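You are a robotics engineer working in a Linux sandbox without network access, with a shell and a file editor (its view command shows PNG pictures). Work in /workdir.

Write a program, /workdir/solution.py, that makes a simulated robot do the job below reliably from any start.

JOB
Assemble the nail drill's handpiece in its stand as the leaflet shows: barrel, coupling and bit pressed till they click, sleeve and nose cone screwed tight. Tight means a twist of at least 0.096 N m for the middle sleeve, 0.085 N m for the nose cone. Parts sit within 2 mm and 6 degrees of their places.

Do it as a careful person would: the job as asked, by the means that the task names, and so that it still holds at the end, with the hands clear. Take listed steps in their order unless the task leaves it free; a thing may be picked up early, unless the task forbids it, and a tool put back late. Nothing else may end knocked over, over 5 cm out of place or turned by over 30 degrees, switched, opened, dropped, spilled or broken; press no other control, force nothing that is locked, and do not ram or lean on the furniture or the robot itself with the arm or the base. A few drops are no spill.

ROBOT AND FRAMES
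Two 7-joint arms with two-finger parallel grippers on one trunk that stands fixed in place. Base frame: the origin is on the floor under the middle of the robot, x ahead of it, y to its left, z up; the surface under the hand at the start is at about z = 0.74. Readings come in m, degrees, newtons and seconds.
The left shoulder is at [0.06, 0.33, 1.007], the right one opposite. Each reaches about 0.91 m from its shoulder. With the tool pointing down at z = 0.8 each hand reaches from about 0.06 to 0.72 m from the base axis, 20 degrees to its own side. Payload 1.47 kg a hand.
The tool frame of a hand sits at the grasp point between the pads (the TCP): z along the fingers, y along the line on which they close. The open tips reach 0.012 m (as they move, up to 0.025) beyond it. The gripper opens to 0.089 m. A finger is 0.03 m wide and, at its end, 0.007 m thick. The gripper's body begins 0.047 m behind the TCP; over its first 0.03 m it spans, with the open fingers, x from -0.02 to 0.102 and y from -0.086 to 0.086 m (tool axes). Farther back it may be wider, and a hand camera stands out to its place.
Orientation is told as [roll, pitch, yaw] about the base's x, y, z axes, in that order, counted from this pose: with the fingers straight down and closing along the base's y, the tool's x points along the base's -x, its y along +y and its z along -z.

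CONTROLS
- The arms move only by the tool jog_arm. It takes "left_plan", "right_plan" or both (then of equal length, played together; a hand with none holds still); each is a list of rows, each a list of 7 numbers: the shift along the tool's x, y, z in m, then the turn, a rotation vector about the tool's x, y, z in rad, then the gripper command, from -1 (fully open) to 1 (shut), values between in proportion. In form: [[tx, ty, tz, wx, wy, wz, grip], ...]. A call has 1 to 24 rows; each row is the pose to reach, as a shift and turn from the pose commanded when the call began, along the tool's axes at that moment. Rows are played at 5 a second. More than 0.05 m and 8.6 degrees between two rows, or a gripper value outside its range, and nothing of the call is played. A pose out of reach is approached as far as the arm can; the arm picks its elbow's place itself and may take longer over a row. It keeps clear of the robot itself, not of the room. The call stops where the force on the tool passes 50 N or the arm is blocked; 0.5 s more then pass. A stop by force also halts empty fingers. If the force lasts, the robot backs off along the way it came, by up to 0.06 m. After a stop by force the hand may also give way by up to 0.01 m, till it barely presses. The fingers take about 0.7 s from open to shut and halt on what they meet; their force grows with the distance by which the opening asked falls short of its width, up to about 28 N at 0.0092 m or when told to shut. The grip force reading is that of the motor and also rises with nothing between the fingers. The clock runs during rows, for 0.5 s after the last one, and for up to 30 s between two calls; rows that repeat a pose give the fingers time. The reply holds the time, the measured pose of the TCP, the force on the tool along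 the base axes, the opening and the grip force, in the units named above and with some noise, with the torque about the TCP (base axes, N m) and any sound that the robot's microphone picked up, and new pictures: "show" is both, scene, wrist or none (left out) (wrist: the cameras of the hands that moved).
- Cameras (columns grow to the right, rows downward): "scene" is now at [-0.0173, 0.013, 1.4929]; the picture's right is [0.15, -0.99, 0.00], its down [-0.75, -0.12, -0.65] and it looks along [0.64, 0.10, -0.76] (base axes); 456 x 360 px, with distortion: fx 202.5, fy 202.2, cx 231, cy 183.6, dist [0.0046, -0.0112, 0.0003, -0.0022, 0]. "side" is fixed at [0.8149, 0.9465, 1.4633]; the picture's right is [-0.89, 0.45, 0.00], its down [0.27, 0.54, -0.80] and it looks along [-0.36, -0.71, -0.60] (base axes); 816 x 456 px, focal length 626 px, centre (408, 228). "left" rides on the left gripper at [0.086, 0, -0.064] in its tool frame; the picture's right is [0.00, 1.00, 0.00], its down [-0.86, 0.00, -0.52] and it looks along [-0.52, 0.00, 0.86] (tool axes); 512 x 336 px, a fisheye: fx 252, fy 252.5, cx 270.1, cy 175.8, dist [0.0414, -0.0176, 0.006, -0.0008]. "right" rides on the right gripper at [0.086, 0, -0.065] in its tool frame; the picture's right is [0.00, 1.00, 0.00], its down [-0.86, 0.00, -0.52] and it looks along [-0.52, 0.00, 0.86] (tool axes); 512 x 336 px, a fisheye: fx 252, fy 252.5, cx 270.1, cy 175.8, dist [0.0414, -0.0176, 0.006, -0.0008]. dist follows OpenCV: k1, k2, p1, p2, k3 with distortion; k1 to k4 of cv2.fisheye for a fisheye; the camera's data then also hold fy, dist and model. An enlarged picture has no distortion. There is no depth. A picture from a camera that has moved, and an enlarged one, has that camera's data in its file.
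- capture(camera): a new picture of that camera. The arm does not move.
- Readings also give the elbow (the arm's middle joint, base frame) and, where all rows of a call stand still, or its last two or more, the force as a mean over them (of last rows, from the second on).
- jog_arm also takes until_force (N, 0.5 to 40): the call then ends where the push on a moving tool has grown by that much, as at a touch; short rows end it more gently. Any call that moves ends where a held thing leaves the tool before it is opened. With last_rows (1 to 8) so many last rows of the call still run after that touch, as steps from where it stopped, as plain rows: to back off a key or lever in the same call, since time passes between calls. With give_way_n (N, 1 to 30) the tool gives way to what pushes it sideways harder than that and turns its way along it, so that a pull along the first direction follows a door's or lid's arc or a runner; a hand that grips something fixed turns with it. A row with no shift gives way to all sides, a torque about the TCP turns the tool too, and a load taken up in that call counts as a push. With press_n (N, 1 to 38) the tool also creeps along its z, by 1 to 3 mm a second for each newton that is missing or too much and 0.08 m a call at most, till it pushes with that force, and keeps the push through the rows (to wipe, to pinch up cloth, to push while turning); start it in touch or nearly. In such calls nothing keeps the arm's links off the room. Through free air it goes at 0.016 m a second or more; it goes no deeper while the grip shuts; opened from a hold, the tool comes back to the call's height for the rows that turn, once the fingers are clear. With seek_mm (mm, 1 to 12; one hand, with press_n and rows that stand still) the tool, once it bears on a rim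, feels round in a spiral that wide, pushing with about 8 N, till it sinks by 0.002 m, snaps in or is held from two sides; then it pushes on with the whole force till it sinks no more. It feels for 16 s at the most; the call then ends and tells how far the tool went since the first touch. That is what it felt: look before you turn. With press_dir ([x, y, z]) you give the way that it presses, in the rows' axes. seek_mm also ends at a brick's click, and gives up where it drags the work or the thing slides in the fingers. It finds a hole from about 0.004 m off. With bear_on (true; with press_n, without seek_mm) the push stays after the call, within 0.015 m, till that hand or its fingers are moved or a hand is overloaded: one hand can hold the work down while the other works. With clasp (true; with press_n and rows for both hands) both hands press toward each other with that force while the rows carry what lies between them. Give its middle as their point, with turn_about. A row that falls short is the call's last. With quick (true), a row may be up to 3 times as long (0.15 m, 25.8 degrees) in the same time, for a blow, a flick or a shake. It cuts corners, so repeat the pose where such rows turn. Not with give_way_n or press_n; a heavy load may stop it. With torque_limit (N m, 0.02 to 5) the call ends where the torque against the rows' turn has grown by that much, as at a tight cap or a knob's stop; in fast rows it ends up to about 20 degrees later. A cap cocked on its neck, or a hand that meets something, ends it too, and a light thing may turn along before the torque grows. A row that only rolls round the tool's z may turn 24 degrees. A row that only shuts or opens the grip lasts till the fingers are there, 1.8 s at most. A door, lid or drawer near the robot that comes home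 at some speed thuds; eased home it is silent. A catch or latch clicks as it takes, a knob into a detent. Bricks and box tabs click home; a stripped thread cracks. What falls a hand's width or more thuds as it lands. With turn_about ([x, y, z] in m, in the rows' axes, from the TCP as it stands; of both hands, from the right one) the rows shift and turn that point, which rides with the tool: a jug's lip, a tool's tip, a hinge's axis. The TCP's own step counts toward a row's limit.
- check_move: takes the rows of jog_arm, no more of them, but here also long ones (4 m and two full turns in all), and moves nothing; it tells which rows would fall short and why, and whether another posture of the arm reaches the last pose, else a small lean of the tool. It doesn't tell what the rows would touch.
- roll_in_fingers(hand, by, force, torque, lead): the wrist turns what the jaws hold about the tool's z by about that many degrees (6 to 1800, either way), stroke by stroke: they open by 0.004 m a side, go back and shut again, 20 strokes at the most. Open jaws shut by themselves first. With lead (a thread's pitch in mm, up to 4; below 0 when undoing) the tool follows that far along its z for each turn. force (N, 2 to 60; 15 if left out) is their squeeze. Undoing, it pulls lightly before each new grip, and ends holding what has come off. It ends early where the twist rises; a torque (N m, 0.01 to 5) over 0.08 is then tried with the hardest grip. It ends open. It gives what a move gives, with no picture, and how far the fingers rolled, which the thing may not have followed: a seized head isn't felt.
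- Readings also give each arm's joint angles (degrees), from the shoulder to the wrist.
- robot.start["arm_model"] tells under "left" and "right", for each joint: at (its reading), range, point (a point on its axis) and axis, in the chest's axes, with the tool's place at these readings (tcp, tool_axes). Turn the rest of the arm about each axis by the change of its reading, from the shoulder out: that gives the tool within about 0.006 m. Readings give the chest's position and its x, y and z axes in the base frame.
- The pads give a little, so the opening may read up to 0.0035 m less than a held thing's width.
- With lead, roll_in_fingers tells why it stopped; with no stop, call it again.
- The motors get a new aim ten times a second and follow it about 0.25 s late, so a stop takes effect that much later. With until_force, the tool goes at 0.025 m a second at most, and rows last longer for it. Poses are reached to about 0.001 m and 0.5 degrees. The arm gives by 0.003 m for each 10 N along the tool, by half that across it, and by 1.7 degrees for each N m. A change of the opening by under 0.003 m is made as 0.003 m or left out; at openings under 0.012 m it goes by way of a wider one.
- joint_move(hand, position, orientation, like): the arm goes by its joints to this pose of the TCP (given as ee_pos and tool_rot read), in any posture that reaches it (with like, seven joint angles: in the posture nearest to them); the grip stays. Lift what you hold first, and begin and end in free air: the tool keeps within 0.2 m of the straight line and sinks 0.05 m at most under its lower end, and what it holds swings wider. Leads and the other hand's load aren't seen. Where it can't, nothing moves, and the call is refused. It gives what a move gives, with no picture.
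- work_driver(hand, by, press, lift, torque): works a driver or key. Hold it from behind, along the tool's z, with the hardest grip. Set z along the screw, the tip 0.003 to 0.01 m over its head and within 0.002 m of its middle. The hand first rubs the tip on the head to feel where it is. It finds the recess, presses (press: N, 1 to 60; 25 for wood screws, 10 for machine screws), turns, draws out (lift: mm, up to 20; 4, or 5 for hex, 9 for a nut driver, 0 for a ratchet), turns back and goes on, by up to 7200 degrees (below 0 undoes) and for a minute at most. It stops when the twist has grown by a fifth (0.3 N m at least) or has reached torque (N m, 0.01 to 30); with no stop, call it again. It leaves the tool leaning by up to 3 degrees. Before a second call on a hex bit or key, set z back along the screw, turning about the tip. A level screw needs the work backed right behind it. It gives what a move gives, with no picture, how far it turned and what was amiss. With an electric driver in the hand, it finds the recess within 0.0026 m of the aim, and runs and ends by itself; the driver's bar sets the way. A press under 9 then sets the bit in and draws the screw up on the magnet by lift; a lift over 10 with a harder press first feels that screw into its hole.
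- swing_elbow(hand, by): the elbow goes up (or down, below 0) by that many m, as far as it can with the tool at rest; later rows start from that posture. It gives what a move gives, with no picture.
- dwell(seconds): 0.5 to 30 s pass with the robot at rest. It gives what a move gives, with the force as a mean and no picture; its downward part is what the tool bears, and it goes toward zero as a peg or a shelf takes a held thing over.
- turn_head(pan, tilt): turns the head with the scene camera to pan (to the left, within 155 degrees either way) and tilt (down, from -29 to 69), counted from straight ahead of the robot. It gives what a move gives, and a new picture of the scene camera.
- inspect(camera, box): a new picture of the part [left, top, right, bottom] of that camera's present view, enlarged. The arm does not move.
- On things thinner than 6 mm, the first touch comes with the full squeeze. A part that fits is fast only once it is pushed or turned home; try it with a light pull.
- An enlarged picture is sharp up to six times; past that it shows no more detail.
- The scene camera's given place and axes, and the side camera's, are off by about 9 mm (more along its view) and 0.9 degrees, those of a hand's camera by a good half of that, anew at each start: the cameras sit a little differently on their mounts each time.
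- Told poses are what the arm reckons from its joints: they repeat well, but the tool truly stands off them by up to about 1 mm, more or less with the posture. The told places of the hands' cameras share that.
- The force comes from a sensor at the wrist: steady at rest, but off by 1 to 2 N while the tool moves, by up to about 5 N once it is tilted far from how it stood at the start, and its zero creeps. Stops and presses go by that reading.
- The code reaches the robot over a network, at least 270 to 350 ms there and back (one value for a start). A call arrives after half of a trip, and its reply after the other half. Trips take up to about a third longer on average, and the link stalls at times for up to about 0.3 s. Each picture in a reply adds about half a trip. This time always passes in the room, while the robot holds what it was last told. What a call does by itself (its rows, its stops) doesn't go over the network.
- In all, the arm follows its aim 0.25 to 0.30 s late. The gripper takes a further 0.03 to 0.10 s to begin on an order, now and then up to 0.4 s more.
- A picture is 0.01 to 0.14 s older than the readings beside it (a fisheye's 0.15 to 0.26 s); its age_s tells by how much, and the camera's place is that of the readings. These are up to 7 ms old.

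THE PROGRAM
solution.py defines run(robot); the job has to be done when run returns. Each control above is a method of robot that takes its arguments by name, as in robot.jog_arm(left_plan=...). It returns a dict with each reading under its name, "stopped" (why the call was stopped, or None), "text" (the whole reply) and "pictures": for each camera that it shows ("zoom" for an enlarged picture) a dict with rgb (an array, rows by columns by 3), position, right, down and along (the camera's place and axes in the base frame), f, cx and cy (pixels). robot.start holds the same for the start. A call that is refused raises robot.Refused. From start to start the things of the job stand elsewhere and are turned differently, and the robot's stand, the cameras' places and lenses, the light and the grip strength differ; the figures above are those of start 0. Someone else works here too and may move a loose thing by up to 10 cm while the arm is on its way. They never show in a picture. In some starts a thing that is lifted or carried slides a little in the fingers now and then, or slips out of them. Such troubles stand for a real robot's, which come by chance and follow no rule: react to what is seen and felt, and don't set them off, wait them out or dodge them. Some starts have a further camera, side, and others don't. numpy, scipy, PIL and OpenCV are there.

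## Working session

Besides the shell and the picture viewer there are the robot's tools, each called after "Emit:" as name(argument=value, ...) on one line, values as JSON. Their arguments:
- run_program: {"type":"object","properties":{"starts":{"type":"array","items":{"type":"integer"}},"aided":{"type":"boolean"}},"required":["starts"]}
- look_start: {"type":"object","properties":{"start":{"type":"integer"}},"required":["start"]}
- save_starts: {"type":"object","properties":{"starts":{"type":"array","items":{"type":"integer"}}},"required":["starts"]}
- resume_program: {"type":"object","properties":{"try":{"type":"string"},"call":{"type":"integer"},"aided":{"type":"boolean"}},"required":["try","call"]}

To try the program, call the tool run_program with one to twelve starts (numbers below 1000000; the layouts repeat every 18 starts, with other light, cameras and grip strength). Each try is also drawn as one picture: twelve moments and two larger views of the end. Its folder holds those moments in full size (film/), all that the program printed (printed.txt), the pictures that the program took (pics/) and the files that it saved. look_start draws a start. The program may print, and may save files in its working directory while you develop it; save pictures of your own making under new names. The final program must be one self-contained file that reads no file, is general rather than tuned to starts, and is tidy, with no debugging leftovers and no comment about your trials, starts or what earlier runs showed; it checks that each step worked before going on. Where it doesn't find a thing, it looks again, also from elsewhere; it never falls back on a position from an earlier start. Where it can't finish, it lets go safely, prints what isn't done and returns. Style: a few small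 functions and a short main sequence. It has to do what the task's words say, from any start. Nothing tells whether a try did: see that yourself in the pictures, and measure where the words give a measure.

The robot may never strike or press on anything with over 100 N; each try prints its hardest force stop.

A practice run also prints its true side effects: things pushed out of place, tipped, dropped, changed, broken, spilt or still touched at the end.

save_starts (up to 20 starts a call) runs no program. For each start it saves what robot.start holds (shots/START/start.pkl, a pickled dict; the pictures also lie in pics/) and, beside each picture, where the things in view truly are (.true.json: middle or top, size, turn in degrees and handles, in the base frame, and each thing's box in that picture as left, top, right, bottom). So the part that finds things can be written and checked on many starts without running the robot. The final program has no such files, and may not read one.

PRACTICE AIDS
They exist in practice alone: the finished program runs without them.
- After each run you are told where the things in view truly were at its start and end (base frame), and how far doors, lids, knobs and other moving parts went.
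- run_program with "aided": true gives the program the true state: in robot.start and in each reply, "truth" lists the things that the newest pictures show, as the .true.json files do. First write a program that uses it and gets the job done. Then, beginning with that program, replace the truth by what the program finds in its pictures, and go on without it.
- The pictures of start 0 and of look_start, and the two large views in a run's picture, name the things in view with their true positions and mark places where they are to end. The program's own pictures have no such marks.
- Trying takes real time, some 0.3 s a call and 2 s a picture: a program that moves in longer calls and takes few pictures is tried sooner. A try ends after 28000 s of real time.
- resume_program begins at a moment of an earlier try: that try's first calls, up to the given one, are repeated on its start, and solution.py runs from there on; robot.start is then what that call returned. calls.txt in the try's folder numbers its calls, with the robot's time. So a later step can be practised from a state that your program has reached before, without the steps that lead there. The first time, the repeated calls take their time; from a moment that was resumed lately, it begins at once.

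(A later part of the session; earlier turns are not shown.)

```bash
cd /workdir && ls && wc -l dev/*.py && cat full.sh && cat dev/10_geom.py dev/20_arm.py
```

```text
__pycache__
dev
full.sh
mk.sh
old
out.sh
pics
res.sh
runs
shots
solution.py
start0
summ.py
    92 dev/10_geom.py
   292 dev/20_arm.py
   163 dev/30_vision.py
   143 dev/40_parts.py
   172 dev/45_scene.py
   178 dev/50_seeing.py
   126 dev/60_grasp.py
   101 dev/70_handling.py
   330 dev/80_assembly.py
    62 dev/base.py
    21 dev/e1.py
    29 dev/e2.py
    28 dev/e3.py
    27 dev/e4.py
    48 dev/e5.py
    33 dev/e6.py
    34 dev/e7.py
    13 dev/e8.py
    13 dev/fake.py
   104 dev/hooks.py
     9 dev/main.py
    89 dev/off.py
    11 dev/sheet.py
    70 dev/x.py
  2188 total
#!/bin/bash
./mk.sh dev/[1-8][0-9]_*.py dev/hooks.py dev/main.py; python3 -m py_compile solution.py
import contextlib
import itertools
import operator
import re

import cv2
import numpy as np
from scipy.ndimage import binary_fill_holes
from scipy.optimize import least_squares
from scipy.spatial.distance import cdist
from scipy.spatial.transform import Rotation

MM = 0.001
UP = np.array([0.0, 0.0, 1.0])
TOOL_DOWN = np.diag([-1.0, 1.0, -1.0])
RANDOM = np.random.default_rng(0)
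norm, first, last = np.linalg.norm, operator.itemgetter(0), operator.itemgetter(-1)


class Trouble(Exception):
    """A step did not work out."""


class Refusal(Trouble):
    """The robot did not carry a call out."""


# ---------------------------------------------------------------- geometry

def unit(v):
    return np.asarray(v, float) / norm(v, axis=-1, keepdims=True)


def heading(azimuth, elevation=0.0):
    a, e = np.radians(azimuth), np.radians(elevation)
    return np.array([np.cos(a) * np.cos(e), np.sin(a) * np.cos(e), np.sin(e)])


def azimuth_of(v):
    return np.degrees(np.arctan2(v[1], v[0]))


def angle(a, b):
    return np.degrees(np.arccos(np.clip(unit(a) @ unit(b), -1, 1)))


def pose(place=(0, 0, 0), axes=np.eye(3)):
    matrix = np.eye(4)
    matrix[:3, :3], matrix[:3, 3] = axes, place
    return matrix


def turn(axis, degrees):
    return pose(axes=Rotation.from_rotvec(np.radians(degrees) * unit(axis)).as_matrix())


def twist(six):
    """The pose for a shift and a rotation vector."""
    return pose(six[:3], Rotation.from_rotvec(six[3:6]).as_matrix())


def along(place, axis, toward=(0.8, 0.6, 0.01)):
    """The pose at a place whose z is the axis and whose x points as nearly as it can toward a direction."""
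    y = unit(np.cross(axis, toward))
    return pose(place, np.column_stack([np.cross(y, unit(axis)), y, unit(axis)]))


def inverse(matrix):
    return np.linalg.inv(matrix)


def apply(matrix, points):
    """Points moved by one pose or by each of several."""
    points = np.asarray(points, float)
    shift = matrix[..., :3, 3]
    return points @ np.swapaxes(matrix[..., :3, :3], -1, -2) + (shift[..., None, :] if points.ndim > 1 else shift)


def grid(*ranges):
    return np.array(list(itertools.product(*ranges)), float)


def rings(section, count):
    """Points all round the z axis for each (radius, height)."""
    turns = np.linspace(0, 2 * np.pi, count, endpoint=False)
    return np.array([(r * np.cos(a), r * np.sin(a), z) for r, z in section for a in turns])


def rim(half, margin=0.0, count=12):
    """Points all round a rectangle."""
    corners = np.array([(-1, -1, 0), (1, -1, 0), (1, 1, 0), (-1, 1, 0)]) * (half + margin)
    return np.concatenate([np.linspace(a, b, count, endpoint=False) for a, b in zip(corners, np.roll(corners, -1, 0))])

# ---------------------------------------------------------------- solids and clearance

class Solid:
    """A box (three half sizes) or a cylinder (radius, half length) that the hands keep off."""

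    def __init__(self, where, *half):
        self.where, self.into, self.half = where, inverse(where), half

    def distance(self, points):
        x, y, z = np.moveaxis(apply(self.into, points), -1, 0)
        spans = (np.hypot(x, y), abs(z)) if len(self.half) == 2 else (abs(x), abs(y), abs(z))
        return np.max([span - half for span, half in zip(spans, self.half)], 0)

    def corners(self, margin):
        half = np.add(self.half, margin)
        return apply(self.where, grid(*np.outer(half, [-1, 1])) if len(half) == 3 else rings([half, half * [1, -1]], 16))


def clearance(solids, points, radii):
    """For each set of balls, its least distance from the solids."""
    least = np.full(len(points), 1.0)
    for solid in solids:
        least = np.minimum(least, (solid.distance(points) - radii).min(1))
    return least


def fingertip(opening):
    """How far the tips reach beyond the TCP: the fingers swing on 55 mm links."""
    return np.sqrt(0.055 ** 2 - (opening / 2 - 0.0089) ** 2) - 0.030


def finger_balls(opening):
    """Balls (x, y, z, radius) in the tool frame that fill the two fingers."""
    rim = [(x, 3.5) for x in (-11.3, -5.5, 0, 5.5, 11.3)] + [(x, z) for x in (-11.5, 0, 11.5) for z in (9, 15, 22, 30)]
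    balls = [(x, 3.5, back, 3.5) for x, back in rim] + [(x, 9, back, 4) for x in (-4, 4) for back in (13, 20, 28)]
    balls += [(0, 13, 44, 13), (0, 29, 56, 12), (0, 38, 68, 12)]
    return np.array([(x * MM, side * (opening / 2 + y * MM), fingertip(opening) - back * MM, r * MM)
                     for x, y, back, r in balls for side in (-1, 1)])


HAND_BALLS = MM * np.array(
    [(0, y, -72, 28) for y in (-28, 0, 28)] + [(0, y, -108, 37) for y in (-17, 17)]
    + [(0, 0, z, 46) for z in (-150, -195, -240)] + [(0, y, -150, 15) for y in (-52, 52)]
    + [(88, 0, -70, 27), (55, 0, -92, 17), (52, 0, -112, 15), (-42, 0, -90, 19), (-42, 0, -108, 19)])


def hand_solids(tool, opening):
    """What a hand hides from a camera, and the room that it takes."""
    tip = fingertip(opening)
    solids = [Solid(tool @ pose([0, 0, -0.16]), 0.035, 0.048, 0.113), Solid(tool @ pose([0.088, 0, -0.088]), 0.018, 0.018, 0.018)]
    for side in (-1, 1):
        for out, back, half in ((3.5, 19, (15, 3.5, 19)), (9.5, 27, (8, 3.5, 19)), (20, 57, (13, 20, 18))):
            solids.append(Solid(tool @ pose([0, side * (opening / 2 + out * MM), tip - back * MM]), *np.multiply(half, MM)))
    return solids


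# ---------------------------------------------------------------- arms

class Chain:
    """The kinematics of one arm, for many postures at once."""

    EASY = np.radians([0, 20, 0, 95, 0, 60, 0])
    STRAIN = np.array([0.3, 0.3, 0.6, 0.6, 0.3, 0.2, 0.12])
    LEAST_BEND = np.radians(25)  # of the elbow

    def __init__(self, model, chest):
        self.zero, self.limits = np.radians(model["at"]), np.radians(model["range"])
        self.points, self.axes = apply(chest, model["point"]), unit(model["axis"]) @ chest[:3, :3].T
        self.tool = chest @ pose(model["tcp"], Rotation.from_matrix(np.transpose(model["tool_axes"])).as_matrix())

    def forward(self, joints):
        """The tool's poses, and a point on each joint's axis with its direction."""
        link, points, axes = np.tile(np.eye(4), (len(joints), 1, 1)), [], []
        for point, axis, turned in zip(self.points, self.axes, (joints - self.zero).T):
            points.append(apply(link, point))
            axes.append(link[:, :3, :3] @ axis)
            step = np.tile(np.eye(4), (len(joints), 1, 1))
            step[:, :3, :3] = Rotation.from_rotvec(turned[:, None] * axis).as_matrix()
            step[:, :3, 3] = point - step[:, :3, :3] @ point
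            link = link @ step
        return link @ self.tool, np.stack(points, 1), np.stack(axes, 1)

    def solve(self, goals, joints, steps=25):
        """Postures near the given ones that reach the goals, and whether they do."""
        low, high = self.limits[:, 0] + 0.17, self.limits[:, 1] - 0.17
        low[3] = self.LEAST_BEND
        for step in range(steps):
            tool, points, axes = self.forward(joints)
            spin = Rotation.from_matrix(goals[:, :3, :3] @ tool[:, :3, :3].transpose(0, 2, 1)).as_rotvec()
            error = np.hstack([goals[:, :3, 3] - tool[:, :3, 3], 0.3 * spin])
            rates = np.concatenate([np.cross(axes, tool[:, None, :3, 3] - points), 0.3 * axes], 2)
            if step == 0:
                joints = joints + np.outer((spin * axes[:, 6]).sum(1), np.eye(7)[6])
                continue
            change = (rates @ np.linalg.solve(rates.transpose(0, 2, 1) @ rates + 3e-4 * np.eye(6), error[..., None]))[..., 0]
            joints = joints + change / np.maximum(1, 2.5 * abs(change).max(1, keepdims=True))
            joints[:, 6] = (joints[:, 6] + np.pi) % (2 * np.pi) - np.pi
            joints[:, :6] = np.clip(joints[:, :6], low[:6], high[:6])
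        return joints, (norm(error, axis=1) < 0.5 * MM) & (abs(joints[:, 6]) < high[6])

    def balls(self, joints):
        """Middles and radii of balls that fill the wrist and the forearm."""
        tool, points, axes = self.forward(joints)
        wrist, elbow = points[:, 5], points[:, 3]
        forearm = axes[:, 4] * ((elbow - wrist) * axes[:, 4]).sum(1, keepdims=True)
        middles = [wrist + share * forearm for share in (0, 0.2, 0.4, 0.6, 0.8)] + [(wrist + points[:, 6]) / 2, elbow]
        return np.stack(middles, 1), np.array([0.068, 0.068, 0.06, 0.055, 0.055, 0.055, 0.075])

    def postures(self, goals, solids):
        """The easiest posture for each goal and its strain, which is infinite where there is none."""
        reach = goals[:, :3, 3] - 0.25 * goals[:, :3, 2] - self.points[0]
        seeds = np.radians([[0, 20, 0, 95, 0, 60, 0], [-25, 25, 25, 95, 90, 50, 0], [25, 25, -25, 95, -90, 50, 0],
                            [25, 25, -25, 95, 90, 50, 0], [-25, 25, 25, 95, -90, 50, 0]])
        joints = np.tile(seeds, (len(goals), 1))
        joints[:, 0] += np.repeat(np.arctan2(reach[:, 1], reach[:, 0]) * self.axes[0, 2], len(seeds))
        joints, reached = self.solve(np.repeat(goals, len(seeds), 0), joints)
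        middles, radii = self.balls(joints)
        droop = np.maximum(0, 1.05 - middles[:, -1, 2])
        strain = (joints - self.EASY) ** 2 @ self.STRAIN + 8 * np.maximum(0, 0.75 - joints[:, 3]) + 30 * droop
        strain[~reached | (clearance(solids, middles, radii) < 0.02) | (droop > 0.1)] = np.inf
        best = np.arange(len(goals)) * len(seeds) + strain.reshape(len(goals), -1).argmin(1)
        return joints[best], strain[best]


class Rig:
    """The robot with its latest readings."""

    def __init__(self, robot):
        self.robot, self.readings, self.clicks = robot, dict(robot.start), 0
        self.left, self.right = Arm(self, "left", 1), Arm(self, "right", -1)
        self.left.other, self.right.other = self.right, self.left
        self.arms = [self.left, self.right]

    def call(self, control, **arguments):
        try:
            reply = getattr(self.robot, control)(**arguments)
        except self.robot.Refused as refusal:
            raise Refusal(f"{control} was refused: {refusal}") from refusal
        self.readings.update(reply)
        self.clicks += bool(re.search("heard.*(snap|click)", reply["text"]))
        if any(arm.held is not None and arm.opening < 1.2 * MM for arm in self.arms):
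            raise Trouble("a part slipped out of the fingers")
        return reply


class Arm:
    OPEN = 0.0888
    CAMERA = pose([0.086, 0, -0.0645], np.transpose([[0, 1, 0], [-0.8565, 0, -0.5161], [-0.5161, 0, 0.8565]]))

    def __init__(self, rig, name, side):
        start = rig.readings
        self.rig, self.name, self.side, self.other = rig, name, side, None
        self.chain = Chain(start["arm_model"][name], pose(start["chest position"], np.transpose(start["chest axes"])))
        self.lens = start["pictures"][name]
        self.mount_error, self.white = np.eye(4), np.ones(3)
        self.asked, self.rest = self.OPEN, pose([0.33, side * 0.42, 1.0], TOOL_DOWN)
        self.held, self.load, self.source = None, np.zeros((0, 4)), None

    def reading(self, key):
        return np.array(self.rig.readings[f"{self.name}_{key}"], float)

    @property
    def tool(self):
        axes = Rotation.from_euler("xyz", self.reading("tool_rot"), degrees=True).as_matrix() @ TOOL_DOWN
        return pose(self.reading("ee_pos"), axes)

    @property
    def joints(self):
        return np.radians(self.reading("joint angles"))

    @property
    def opening(self):
        return float(self.reading("width"))

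    def solids(self):
        middles, radii = self.chain.balls(self.joints[None])
        return hand_solids(self.tool, self.opening) + [Solid(pose(m), r, r) for m, r in zip(middles[0], radii)]

    def room(self, tools, solids):
        """How far the hand, with what it holds, stays from the solids at each of the tool poses."""
        balls = np.vstack([finger_balls(self.opening), HAND_BALLS, self.load])
        return clearance(solids, apply(tools, balls[:, :3]), balls[:, 3])

    def jog(self, *goals, opening=None, pace=0.035, hold=0, **options):
        """Moves the tool in straight lines through the goals; hold repeats the last one."""
        self.asked = self.asked if opening is None else opening
        grip = float(np.clip(1 - 2 * self.asked / self.OPEN, -1, 1))
        path = [self.tool]
        for goal in goals or path[:1]:
            way = inverse(path[-1]) @ goal
            whole = np.r_[way[:3, 3], Rotation.from_matrix(way[:3, :3]).as_rotvec()]
            count = int(max(1, np.ceil(norm(whole[:3]) / pace), np.ceil(norm(whole[3:]) / 0.12)))
            path += [path[-1] @ twist(whole * step / count) for step in range(1, count + 1)]
        path += path[-1:] * hold
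        for done in range(1, len(path), 24):
            ways = inverse(self.tool) @ np.array(path[done:done + 24])
            rows = np.column_stack([ways[:, :3, 3], Rotation.from_matrix(ways[:, :3, :3]).as_rotvec(), [grip] * len(ways)])
            reply = self.rig.call("jog_arm", **{f"{self.name}_plan": rows.tolist()}, **options)
            if reply["stopped"]:
                break
        return reply

    def shifted(self, shift):
        return pose(shift) @ self.tool

    def swing(self, joints):
        """Goes to a posture along the straight line between the joint angles, in shorter steps where one is refused."""
        stride, steps = 0.9, np.inf
        while steps > 1:
            steps = max(1, np.ceil((abs(joints - self.joints) * [1, 1, 1, 1, 0.7, 0.7, 0.2]).max() / stride))
            before, posture = self.joints, self.joints + (joints - self.joints) / steps
            tool = self.chain.forward(posture[None])[0][0]
            orientation = Rotation.from_matrix(tool[:3, :3] @ TOOL_DOWN).as_euler("xyz", degrees=True)
            try:
                self.rig.call("joint_move", hand=self.name, position=tool[:3, 3].tolist(),
                              orientation=orientation.tolist(), like=np.degrees(posture).tolist())
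            except Refusal:
                stride, steps = stride / 2, np.inf
                if stride > 0.1:
                    continue
            if steps > 1 and norm(joints - self.joints) > norm(joints - before) - 0.02:
                raise Trouble(f"the {self.name} arm does not get on")

    def travel(self, goal, joints, solids):
        """Goes to a pose in free air, lifting and drawing back as far as the way needs; tells whether there was a way."""
        ends = np.array([self.tool, goal])
        for up, back in ((0, 0), (0.04, 0), (0.09, 0.02), (0.04, 0.05), (0.15, 0.06), (0.09, 0.1), (0.22, 0.1), (0.15, 0.17), (0.26, 0.25)):
            raised = ends.copy()
            raised[:, 2, 3] = np.maximum(ends[:, 2, 3], ends[:, 2, 3].min() + up)
            raised[:, 0, 3] -= np.clip(ends[:, 0, 3] - 0.4, 0, back)
            postures, reached = self.chain.solve(raised, np.array([self.joints, joints]))
            path = np.linspace(*postures, 30)
            rises = np.concatenate([np.linspace(end, top, 8) for end, top in zip(ends, raised)])
            if (reached.all() and self.room(self.chain.forward(path)[0], solids).min() > 0.02
                    and clearance(solids, *self.chain.balls(path)).min() > 0.015
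                    and self.room(rises, solids).min() > min(0.008, self.room(ends, solids).min() - MM)):
                break
        else:
            return False
        if norm(raised[0] - ends[0]) > MM:
            self.jog(raised[0])
        self.swing(postures[1])
        if norm(raised[1] - ends[1]) > MM:
            self.jog(goal)
        return True

    def withdraw(self, solids):
        """Takes a hand that is close to something a little way toward more room."""
        if self.room(self.tool[None], solids)[0] < 0.07:
            ways = [np.linspace(self.tool, self.shifted(0.04 * unit(way)), 9)[1:] for way in grid(*[(-1, 0, 1)] * 3) if way.any()]
            self.jog(max(ways, key=lambda way: self.room(way, solids).min() + self.room(way, solids).mean())[-1], pace=0.01)

    def reach(self, goals, solids, costs=0.0, room=0.025):
        """Goes to the easiest of several poses, by way of the resting place if need be, and tells which one it was."""
        goals, solids = np.array(goals), solids + self.other.solids()
        joints, strain = self.chain.postures(goals, solids)
        strain = strain + costs + 0.1 * abs(joints - self.joints).max(1)
        strain[self.room(goals, solids) < room] = np.inf
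        easiest = np.argsort(strain)[:min(8, np.isfinite(strain).sum())]
        for detour in (False, True, True) if len(easiest) else ():
            if detour:
                self.withdraw(solids)
                self.travel(self.rest, self.chain.postures(self.rest[None], solids)[0][0], solids)
            for best in easiest:
                if self.travel(goals[best], joints[best], solids):
                    return best
        raise Trouble(f"the {self.name} hand cannot get there")

    def looks(self, target, direction, distance, rolls=range(0, 360, 45)):
        """Tool poses from which the camera, standing off in a direction, sees the target clear of the fingers."""
        camera = along(target + distance * direction, -direction, -UP) @ turn(UP, -90)
        return [camera @ turn(UP, roll) @ turn([1, 0, 0], -8) @ inverse(self.CAMERA) for roll in rolls]

    def sees(self, target):
        """Whether the camera looks at a point from nearby and from the side."""
        camera = self.tool @ self.CAMERA
        sight = target - camera[:3, 3]
        return norm(sight) < 0.26 and angle(sight, camera[:3, 2]) < 25 and abs(unit(sight)[2]) < 0.45

    def picture(self, target, size):
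        """An enlarged picture, some size across, of a point."""
        x, y, z = apply(inverse(self.tool @ self.mount_error @ self.CAMERA), target)
        off = np.arctan2(np.hypot(x, y), z)
        off *= 1 + np.polyval([*self.lens["dist"][::-1], 0], off ** 2)
        middle = [self.lens["cx"], self.lens["cy"]] + self.lens["f"] * off * unit([x, y])
        half = np.clip(self.lens["f"] * np.arctan(size / 2 / norm([x, y, z])), 43, 165)
        middle = np.clip(middle, half, np.subtract(self.lens["rgb"].shape[1::-1], half))
        box = np.r_[middle - half, middle + half].round().astype(int).tolist()
        shot = self.rig.call("inspect", camera=self.name, box=box)["pictures"]["zoom"]
        return View(shot, self.tool @ self.mount_error @ inverse(self.tool), self.white)
```

```bash
cd /workdir && cat dev/30_vision.py dev/40_parts.py
```

```text
# ---------------------------------------------------------------- pictures

class View:
    """An undistorted picture, the pose of the camera that took it, and the colour in which that sees white.
    Edges in the ignored pixels are no evidence of anything."""

    def __init__(self, shot, correction=np.eye(4), white=1.0):
        axes = Rotation.from_matrix(np.column_stack([shot["right"], shot["down"], shot["along"]])).as_matrix()
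        self.camera = correction @ pose(shot["position"], axes)
        self.rgb, self.white = np.asarray(shot["rgb"], np.float32), white
        self.focal, self.centre = shot["f"], np.array([shot["cx"], shot["cy"]]) - 0.5
        self.ignored, self.blurred = np.zeros(self.rgb.shape[:2], bool), {}

    @property
    def eye(self):
        return self.camera[:3, 3]

    def pixels(self, points):
        local = apply(inverse(self.camera), points)
        return self.centre + self.focal * local[..., :2] / np.maximum(local[..., 2:], 1e-6)

    def ground(self, height):
        """For each pixel, where its ray meets a level plane."""
        rows, columns = np.indices(self.rgb.shape[:2])
        rays = np.dstack([columns - self.centre[0], rows - self.centre[1], np.full(rows.shape, self.focal)])
        rays = rays @ self.camera[:3, :3].T
        return self.eye + rays * (height - self.eye[2]) / np.minimum(rays[..., 2:], -1e-3)

    def colours(self, points):
        return sample(self.rgb, self.pixels(points)[None])[0]

    def cover(self, solids, margin):
        """The pixels that solids take up, with a margin round them."""
        mask = np.zeros(self.rgb.shape[:2], np.uint8)
        for solid in solids:
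            corners = solid.corners(margin)
            corners = corners[(corners - self.eye) @ self.camera[:3, 2] > 0.02]
            if len(corners):
                cv2.fillConvexPoly(mask, cv2.convexHull(self.pixels(corners).round().astype(np.int32)), 1)
        return mask > 0

    def edges(self, level):
        """The vectors of the crisp edges, not those of shadows, cut to lengths of about 1 and blurred by 2 ** level pixels."""
        if not self.blurred:
            vectors = edge_vectors(self.rgb)
            power = norm(vectors, axis=2) + 1e-6
            crisp = 1.45 * np.maximum(0, power - cv2.GaussianBlur(power, (0, 0), 3)) / (power + 0.3 + 3 * np.median(power))
            self.blurred[0] = vectors * (crisp * ~self.ignored / power)[..., None]
        if level not in self.blurred:
            self.blurred[level] = cv2.GaussianBlur(self.blurred[0], (0, 0), 0.6 * 2 ** level) * 2 ** (level - 1)
        return self.blurred[level]


def edge_vectors(rgb):
    """Each pixel's edge as a vector at twice its normal's angle, so that dark to light counts like light to dark."""
    image = cv2.GaussianBlur(np.sqrt(rgb + 6), (0, 0), 0.9)
    dx, dy = cv2.Sobel(image, -1, 1, 0), cv2.Sobel(image, -1, 0, 1)
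    return np.dstack([(dx * dx - dy * dy).sum(2), (2 * dx * dy).sum(2)])


def sample(image, pixels):
    """The image's values at a table of pixels; zero outside."""
    return cv2.remap(image, np.clip(pixels, -9, 9000).astype(np.float32), None, cv2.INTER_LINEAR)


class Shape:
    """A body of revolution about z: its section as a closed row of (radius, height) in mm."""

    def __init__(self, *section):
        self.section = np.array(section, float) * MM
        self.radius, self.length = self.section.max(0)
        self.inside = np.zeros((int(self.length * 1e4) + 3, int(self.radius * 1e4) + 3), np.uint8)
        cv2.fillPoly(self.inside, [np.round(self.section * 1e4 + [0, 1]).astype(np.int32)], 255)
        self.inside = cv2.erode(self.inside, np.ones((3, 3)))

    def middle(self, where):
        return apply(where, [0, 0, self.length / 2])

    def visible(self, points, where, eye, blinds):
        """Which of its own points neither the body nor the blinds hide from an eye."""
        sight = points[:, None] + unit(apply(inverse(where), eye) - points)[:, None] * np.geomspace(0.3 * MM, 0.1, 30)[:, None]
        hidden = sample(self.inside, np.dstack([norm(sight[..., :2], axis=2) * 1e4, sight[..., 2] * 1e4 + 1])).any(1)
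        return ~hidden & (clearance(blinds, apply(where, sight[:, 10:]), 0) > 0)

    def outline(self, where, eye, blinds=(), count=300):
        """Points on the rims and flanks that an eye sees, and the directions of these lines."""
        local = apply(inverse(where), eye)
        facing, starts, ends = np.arctan2(local[1], local[0]), self.section, np.roll(self.section, -1, 0)
        spacing = (np.pi * starts[:, 0].sum() + 2 * self.length) / count
        marks = []
        for (r0, z0), (r1, z1) in zip(starts, ends):
            marks += [(r0, z0, a, 0, 0, 1) for a in np.linspace(0, 2 * np.pi, int(2 * np.pi * r0 / spacing), endpoint=False)]
            limb = (r0 + (r1 - r0) * (local[2] - z0) / (z1 - z0)) / np.hypot(*local[:2]) if z1 > z0 else 2
            if abs(limb) < 1:
                marks += [(r0 + t * (r1 - r0), z0 + t * (z1 - z0), facing + side * np.arccos(limb), r1 - r0, z1 - z0, 0)
                          for t in np.arange(0.25 * spacing, z1 - z0, 0.5 * spacing) / (z1 - z0) for side in (-1, 1)]
        r, z, a, outward, upward, around = np.array(marks).T
        points = np.column_stack([r * np.cos(a), r * np.sin(a), z])
        lines = np.column_stack([outward * np.cos(a) - around * np.sin(a), outward * np.sin(a) + around * np.cos(a), upward])
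        seen = self.visible(points, where, eye, blinds)
        return apply(where, points[seen]), unit(lines[seen]) @ where[:3, :3].T


class Match:
    """How well lines in space lie on the edges of a view, for many small motions of them. Points that crowd count less."""

    def __init__(self, view, points, lines, middle):
        within = ((view.pixels(points) > 0) & (view.pixels(points) < view.ignored.shape[::-1])).all(1)
        points, lines = points[within], lines[within]
        self.view, self.at = view, view.pixels(points)
        weights = 1 / np.maximum(0, 1 - cdist(self.at, self.at) / 6).sum(1)
        self.count = weights @ (1 - 0.5 * view.ignored[tuple(self.at.T[::-1].astype(int))])
        dx, dy = unit(view.pixels(points + 1e-4 * lines) - self.at + 1e-9).T
        self.normals = (weights * [dy * dy - dx * dx, -2 * dx * dy]).T.astype(np.float32)
        motions = [np.broadcast_to(e, points.shape) for e in np.eye(3)] + [np.cross(e, points - middle) for e in np.eye(3)]
        self.rates = np.array([(view.pixels(points + 1e-5 * m) - self.at).ravel() / 1e-5 for m in motions])

    def sums(self, motions, vagueness=np.zeros((1, 6))):
        """The summed fit for each motion, on edges blurred to suit motions as large as the vague ones."""
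        if not self.count:
            return np.zeros(len(motions))
        level = int(np.clip(np.log2(1e-3 + 0.35 * np.sqrt(np.mean((vagueness @ self.rates) ** 2))) + 0.5, 0, 4))
        pixels = self.at + (motions @ self.rates).reshape(len(motions), -1, 2)
        return sample(self.view.edges(level), pixels).reshape(len(motions), -1) @ self.normals.ravel()


def align(outline, where, middle, views, spread, apparent=np.inf, rounds=12, tries=400):
    """Moves a pose, by about the rows of spread (shift and turn about the middle) but in the pictures by no more than
    about the apparent distance, till its outline lies on their edges. Gives it with the share of the outline found."""
    spread = np.array(spread, float)
    found, scatter = np.zeros(len(spread)), None
    for _ in range(3):
        base, moved = found, pose(middle) @ twist(found @ spread) @ pose(-middle) @ where
        matches = [Match(view, *outline(moved, view.eye), middle + found @ spread[:, :3]) for view in views]
        count = max(20, sum(match.count for match in matches))
        if scatter is None:
            effects = np.hstack([spread @ m.rates * norm(middle - m.view.eye) / m.view.focal / apparent for m in matches])
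            scatter = inverse(np.eye(len(spread)) + effects @ effects.T / count)
        for _ in range(rounds // 3):
            guesses = RANDOM.multivariate_normal(found, scatter, tries)
            scores = sum(match.sums((guesses - base) @ spread, (guesses[:30] - found) @ spread) for match in matches) / count
            elite = guesses[np.argsort(0.002 * (guesses ** 2).sum(1) - scores)[:tries // 16]]
            scatter = 0.8 * np.cov(elite.T) + 0.2 * np.outer(*[elite.mean(0) - found] * 2) + 0.06 * scatter
            found = elite.mean(0)
    score = sum(match.sums((found - base)[None] @ spread)[0] for match in matches) / count
    return pose(middle) @ twist(found @ spread) @ pose(-middle) @ where, float(score)


def fit(shape, where, views, shift, tilt=0.0, rise=None, blinds=(), **effort):
    """Aligns a shape that may be off by a shift (a rise, if that differs) and a tilt in degrees."""
    spread = [[shift, 0, 0, 0, 0, 0], [0, shift, 0, 0, 0, 0], [0, 0, shift if rise is None else rise, 0, 0, 0]]
    spread += [[0, 0, 0, *np.radians(tilt) * axis] for axis in where[:3, :2].T if tilt]
    return align(lambda at, eye: shape.outline(at, eye, blinds), where, shape.middle(where), views, spread, **effort)


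def fit_lines(loops, where, views, shift, yaw):
    """Aligns closed rows of points that may be off by a level shift and by a turn in degrees about the upright."""
    points = np.concatenate([(loop + np.roll(loop, -1, 0)) / 2 for loop in loops])
    lines = np.concatenate([unit(loop - np.roll(loop, -1, 0)) for loop in loops])
    spread = np.diag([shift, shift, 0, 0, 0, np.radians(yaw)])[[0, 1, 5]]
    return align(lambda at, _: (apply(at, points), lines @ at[:3, :3].T), where, where[:3, 3], views, spread, rounds=18)

# ---------------------------------------------------------------- the kit

class Part(Shape):
    """A part of the handpiece, in mm: grip is the stretch that the pads may take, and mark a colour with the stretch
    of the section that shows it. Its foot is in its host once it is lower than entry, and home at seat, both counted
    from the stand's foot; the fingers may leave it the slack above that. A snug part has to be pushed, tight is the
    twist that a thread needs, and clear is the least share of the outline that pictures show."""

    def __init__(self, name, section, grip=(0, 0), mark=None, host=None, entry=0, seat=0, slack=0,
                 snug=False, clicks=False, tight=0, clear=0.27):
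        super().__init__(*section)
        self.name, self.mark, self.host, self.clear = name, mark, host, clear
        self.snug, self.clicks, self.tight = snug or clicks, clicks, tight
        self.grip, self.entry, self.seat, self.slack = np.multiply(grip, MM), entry * MM, seat * MM, slack * MM
        self.bands = []
        for (r0, z0), (r1, z1) in zip(self.section, self.section[1:]):
            if z1 > z0 and self.bands and abs(max(r0, r1) - self.bands[-1][0]) < 0.9 * MM:
                self.bands[-1] = (max(r0, r1, self.bands[-1][0]), self.bands[-1][1], z1)
            elif z1 > z0:
                self.bands.append((max(r0, r1), z0, z1))
        self.width = 2 * max((r for r, z0, z1 in self.bands if z0 < self.grip[1] and z1 > self.grip[0]), default=0)

    def solids(self, where):
        return [Solid(where @ pose([0, 0, (z0 + z1) / 2]), r, (z1 - z0) / 2) for r, z0, z1 in self.bands]

    def likeness(self, where, views, blinds):
        """From 0.4 to 1: whether the views show the part's colour where it belongs."""
        colour, *ends = self.mark
        points, hits = rings(MM * np.linspace(*ends, 5), 24), []
        for view in views:
            seen = self.visible(points, where, view.eye, blinds)
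            rgb = view.colours(apply(where, points))[seen] + 5
            hits += list(COLOURS[colour](*(rgb / view.white).T / np.median(view.rgb[::8, ::8, 1])))
        return 0.4 + 0.6 * min(1.0, (sum(hits) + 2) / (0.5 * len(hits) + 3))


COLOURS = {"red": lambda r, g, b: (r > 1.3 * g) & (b > 0.8 * g), "blue": lambda r, g, b: b > 1.6 * r,
           "yellow": lambda r, g, b: (g > 1.85 * b) & (r > 0.9 * g) & ((r < 1.27 * g) | (g > 3.2 * b)),
           "brass": lambda r, g, b: (g > 1.6 * b) & (r > 1.13 * g), "black": lambda r, g, b: r + g + b < 1.3,
           "chrome": lambda r, g, b: (b < 1.5 * r) & (r + g + b > 1.0)}

STAND = Part("stand", [(0, 0), (55, 0), (55, 12), (52, 15), (26, 15), (21, 18.2), (21, 39), (21, 42), (20, 43), (14.9, 43),
                       (13.4, 41.5), (13.4, 39), (13.4, 15), (0, 15)])
BARREL = Part("barrel", [(0, 0), (11.5, 0), (13, 1.5), (13, 8), (13, 32), (13, 34), (13, 36), (13, 38), (13, 40), (13, 42),
                         (13, 44), (13, 46), (13, 52), (11.6, 52), (11.6, 59), (11, 60), (10.4, 60), (9.8, 59.3), (9.8, 12), (0, 12)],
              grip=(2, 52), mark=("red", (13, 10), (13, 50)), host=STAND, entry=37, seat=15, slack=3, clicks=True)
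MOTOR = Part("motor", [(0, 0), (9, 0), (9.5, 0.6), (9.5, 6.4), (9.5, 17.7), (9.5, 43.8), (9.5, 59.1), (8.6, 60), (1.5, 60),
                       (1.5, 68.2), (0.8, 69), (0, 69)],
             grip=(1, 59), mark=("blue", (9.5, 19), (9.5, 42)), host=BARREL, entry=55, seat=27, slack=2)
COUPLING = Part("coupling", [(3, 0), (5.5, 0), (6, 0.5), (6, 17.5), (5.5, 18), (4.4, 18), (3.4, 17), (3.4, 9), (2, 9), (2, 1.1)],
                grip=(0.5, 17.5), mark=("yellow", (6, 2), (6, 16)), host=MOTOR, entry=93, seat=87, slack=2, clicks=True)
SLEEVE = Part("middle sleeve", [(12.2, 0), (13.5, 0), (13.5, 38), (12.5, 40), (9.8, 40), (9.8, 58.4), (9.8, 65.1), (9, 66),
                                (7.4, 66), (7.4, 63), (5, 63), (5, 40), (11.8, 30)],
              grip=(1, 38), mark=("red", (13.5, 2), (13.5, 36)), host=BARREL, entry=73.2, seat=67, slack=4, tight=0.096)
BEARING = Part("bearing", [(3.8, 0), (6.5, 0), (7, 0.4), (7, 7.4), (6.5, 8), (6, 8), (4.4, 8), (3.8, 8), (3.3, 7.4), (3.3, 0.4)],
               grip=(0.4, 7.4), mark=("red", (4.8, 8), (5.6, 8)), host=SLEEVE, entry=131.7, seat=130, slack=1, snug=True)
SPINDLE = Part("spindle", [(0, 0), (2.2, 0), (3, 0.8), (3, 38), (5.5, 38), (5.5, 54.8), (4.5, 56), (2.5, 56), (1.5, 55),
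                           (1.5, 42), (0, 42)],
               grip=(38, 55), mark=("brass", (5.5, 40), (5.5, 54)), host=SLEEVE, entry=104, seat=100)
RING = Part("lock ring", [(10.8, 0), (12, 0), (12.5, 0.6), (12.5, 17.4), (12, 18), (10.8, 18), (10.2, 17.4), (10.2, 0.6)],
            grip=(0.6, 17.4), mark=("black", (12.5, 2), (12.5, 16)), host=SLEEVE, entry=118, seat=107, slack=2)
CONE = Part("nose cone", [(10.7, 0), (12, 0), (12.5, 0.6), (12.5, 14), (7.6, 29), (5.9, 29), (5.9, 13.3), (7.4, 13.3),
                          (7.4, 8.4), (10.1, 8.4), (10.1, 0.6)],
            grip=(0.6, 14), mark=("chrome", (12.2, 15), (8, 27.5)), host=SPINDLE, entry=131.2, seat=125, slack=4, tight=0.085, clear=0.205)
BIT = Part("bit", [(0, 0), (0.7, 0), (1.2, 0.6), (1.2, 21), (1.65, 21), (1.65, 23.7), (2.2, 24.2), (3.2, 25.2), (3.2, 38.4),
                   (2.4, 40), (0, 40)],
           grip=(25, 38.5), mark=("brass", (3.2, 26), (3.2, 38)), host=CONE, entry=151, seat=142, clicks=True, clear=0.23)
LEAFLET_ORDER = [BARREL, MOTOR, COUPLING, SLEEVE, BEARING, SPINDLE, RING, CONE, BIT]
PITCH = 1.0  # of both threads, in mm
SLACK_COUPLING = 90.6 * MM  # the height that the coupling passes freely only if its wide bore is on the shaft
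TOLERANCE = 1.6 * MM  # by which a part that is home may seem off its seat

# The lesson board's half sizes, and its holders as x, y from its middle, radius and height in mm.
BOARD = np.array([0.1, 0.28, 0.0045])
BOARD_TINT = np.array([0.93, 1.0, 1.12])
HOLDERS = {MOTOR: (50, 235, 14.2, 12), COUPLING: (50, 165, 1.4, 7), SLEEVE: (50, 100, 18.2, 7), BARREL: (-35, 165, 17.5, 8),
           BEARING: (50, -100, 4.7, 7), SPINDLE: (50, -165, 7.7, 22), RING: (50, -235, 8.5, 5.5), CONE: (-35, -130, 8.5, 5.5),
           BIT: (-35, -200, 5.7, 13)}
STAND_FOOT = 3 * MM
HOLDER_LINES = [MM * (rings([(radius, height)], int(4 * radius)) + [x, y, 0]) for x, y, radius, height in HOLDERS.values()]
BOARD_LINES = HOLDER_LINES + [rim(BOARD, -inset * MM, 40) for inset in (0.2, 2.1, 5.4, 7.2)]
# The leaflet's half sizes, and how it leans back from the middle of its lower edge.
LEAFLET = np.array([0.15, 0.21, 0])
LEAFLET_LEAN = turn([0, 1, 0], -62) @ pose([LEAFLET[0], 0, 0])
LEAFLET_LINES = [apply(LEAFLET_LEAN, rim(LEAFLET, 0, 100))]


class Bench:
    """What has been seen on the table. The board's pose is that of its top, the leaflet's that of its lower edge.
    Loose parts have a pose, fitted ones a height over the stand's foot, and lost ones the place where they last were.
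    Shunned are the tool poses from which the part now wanted could not be taken."""

    def __init__(self):
        self.table, self.stand, self.board, self.leaflet = 0.74, None, None, None
        self.clutter, self.loose, self.fitted, self.lost, self.shunned = [], {}, {STAND: 0.0}, {}, []

    def layer(self, height):
        return Solid(pose([0.8, 0, self.table + height - 0.1]), 0.6, 1.0, 0.1)

    def surfaces(self):
        """What a part can lie on: the table, the board and the stand's base."""
        return [self.layer(0), Solid(self.board @ pose([0, 0, -BOARD[2]]), *BOARD), STAND.solids(self.stand)[0]]

    def holder(self, part):
        return apply(self.board, MM * np.r_[HOLDERS[part][:2], 0])

    def holders(self):
        return [Solid(pose(self.holder(part) + height * MM / 2 * UP), radius * MM, height * MM / 2)
                for part, (_, _, radius, height) in HOLDERS.items()]

    def on_axis(self, height):
        return self.stand[:3, 3] + height * UP

    def stack(self, without=None):
        """The stand's neck and what is fitted."""
        return [solid for part, height in self.fitted.items() if part is not without
                for solid in part.solids(pose(self.on_axis(height)))[part is STAND:]]

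    def things(self, without=None):
        loose = [solid for part, where in self.loose.items() if part is not without for solid in part.solids(where)]
        leaflet = Solid(self.leaflet @ LEAFLET_LEAN @ pose([0, 0, -0.03]), *LEAFLET[:2], 0.03)
        return [leaflet] + self.holders() + self.clutter + self.stack(without) + loose

    def solids(self, without=None):
        return [self.layer(0.15)] if self.board is None else self.surfaces() + self.things(without)

    def floor(self, place):
        """The point of the surfaces that is under a place."""
        tops = [solid.where[2, 3] + solid.half[-1] for solid in self.surfaces() if solid.distance(np.r_[place[:2], solid.where[2, 3]]) < 0]
        return np.r_[place[:2], max(tops, default=self.table)]

    def top(self):
        return max(height + part.length for part, height in self.fitted.items())

    def drop(self, part):
        """How far a part has to come down from where it is lined up over the stack."""
        return self.top() + 0.014 - part.seat

    def lose(self, part, place):
        self.loose.pop(part, None)
        self.fitted.pop(part, None)
        self.lost[part] = self.floor(place) + 0.015 * UP
```

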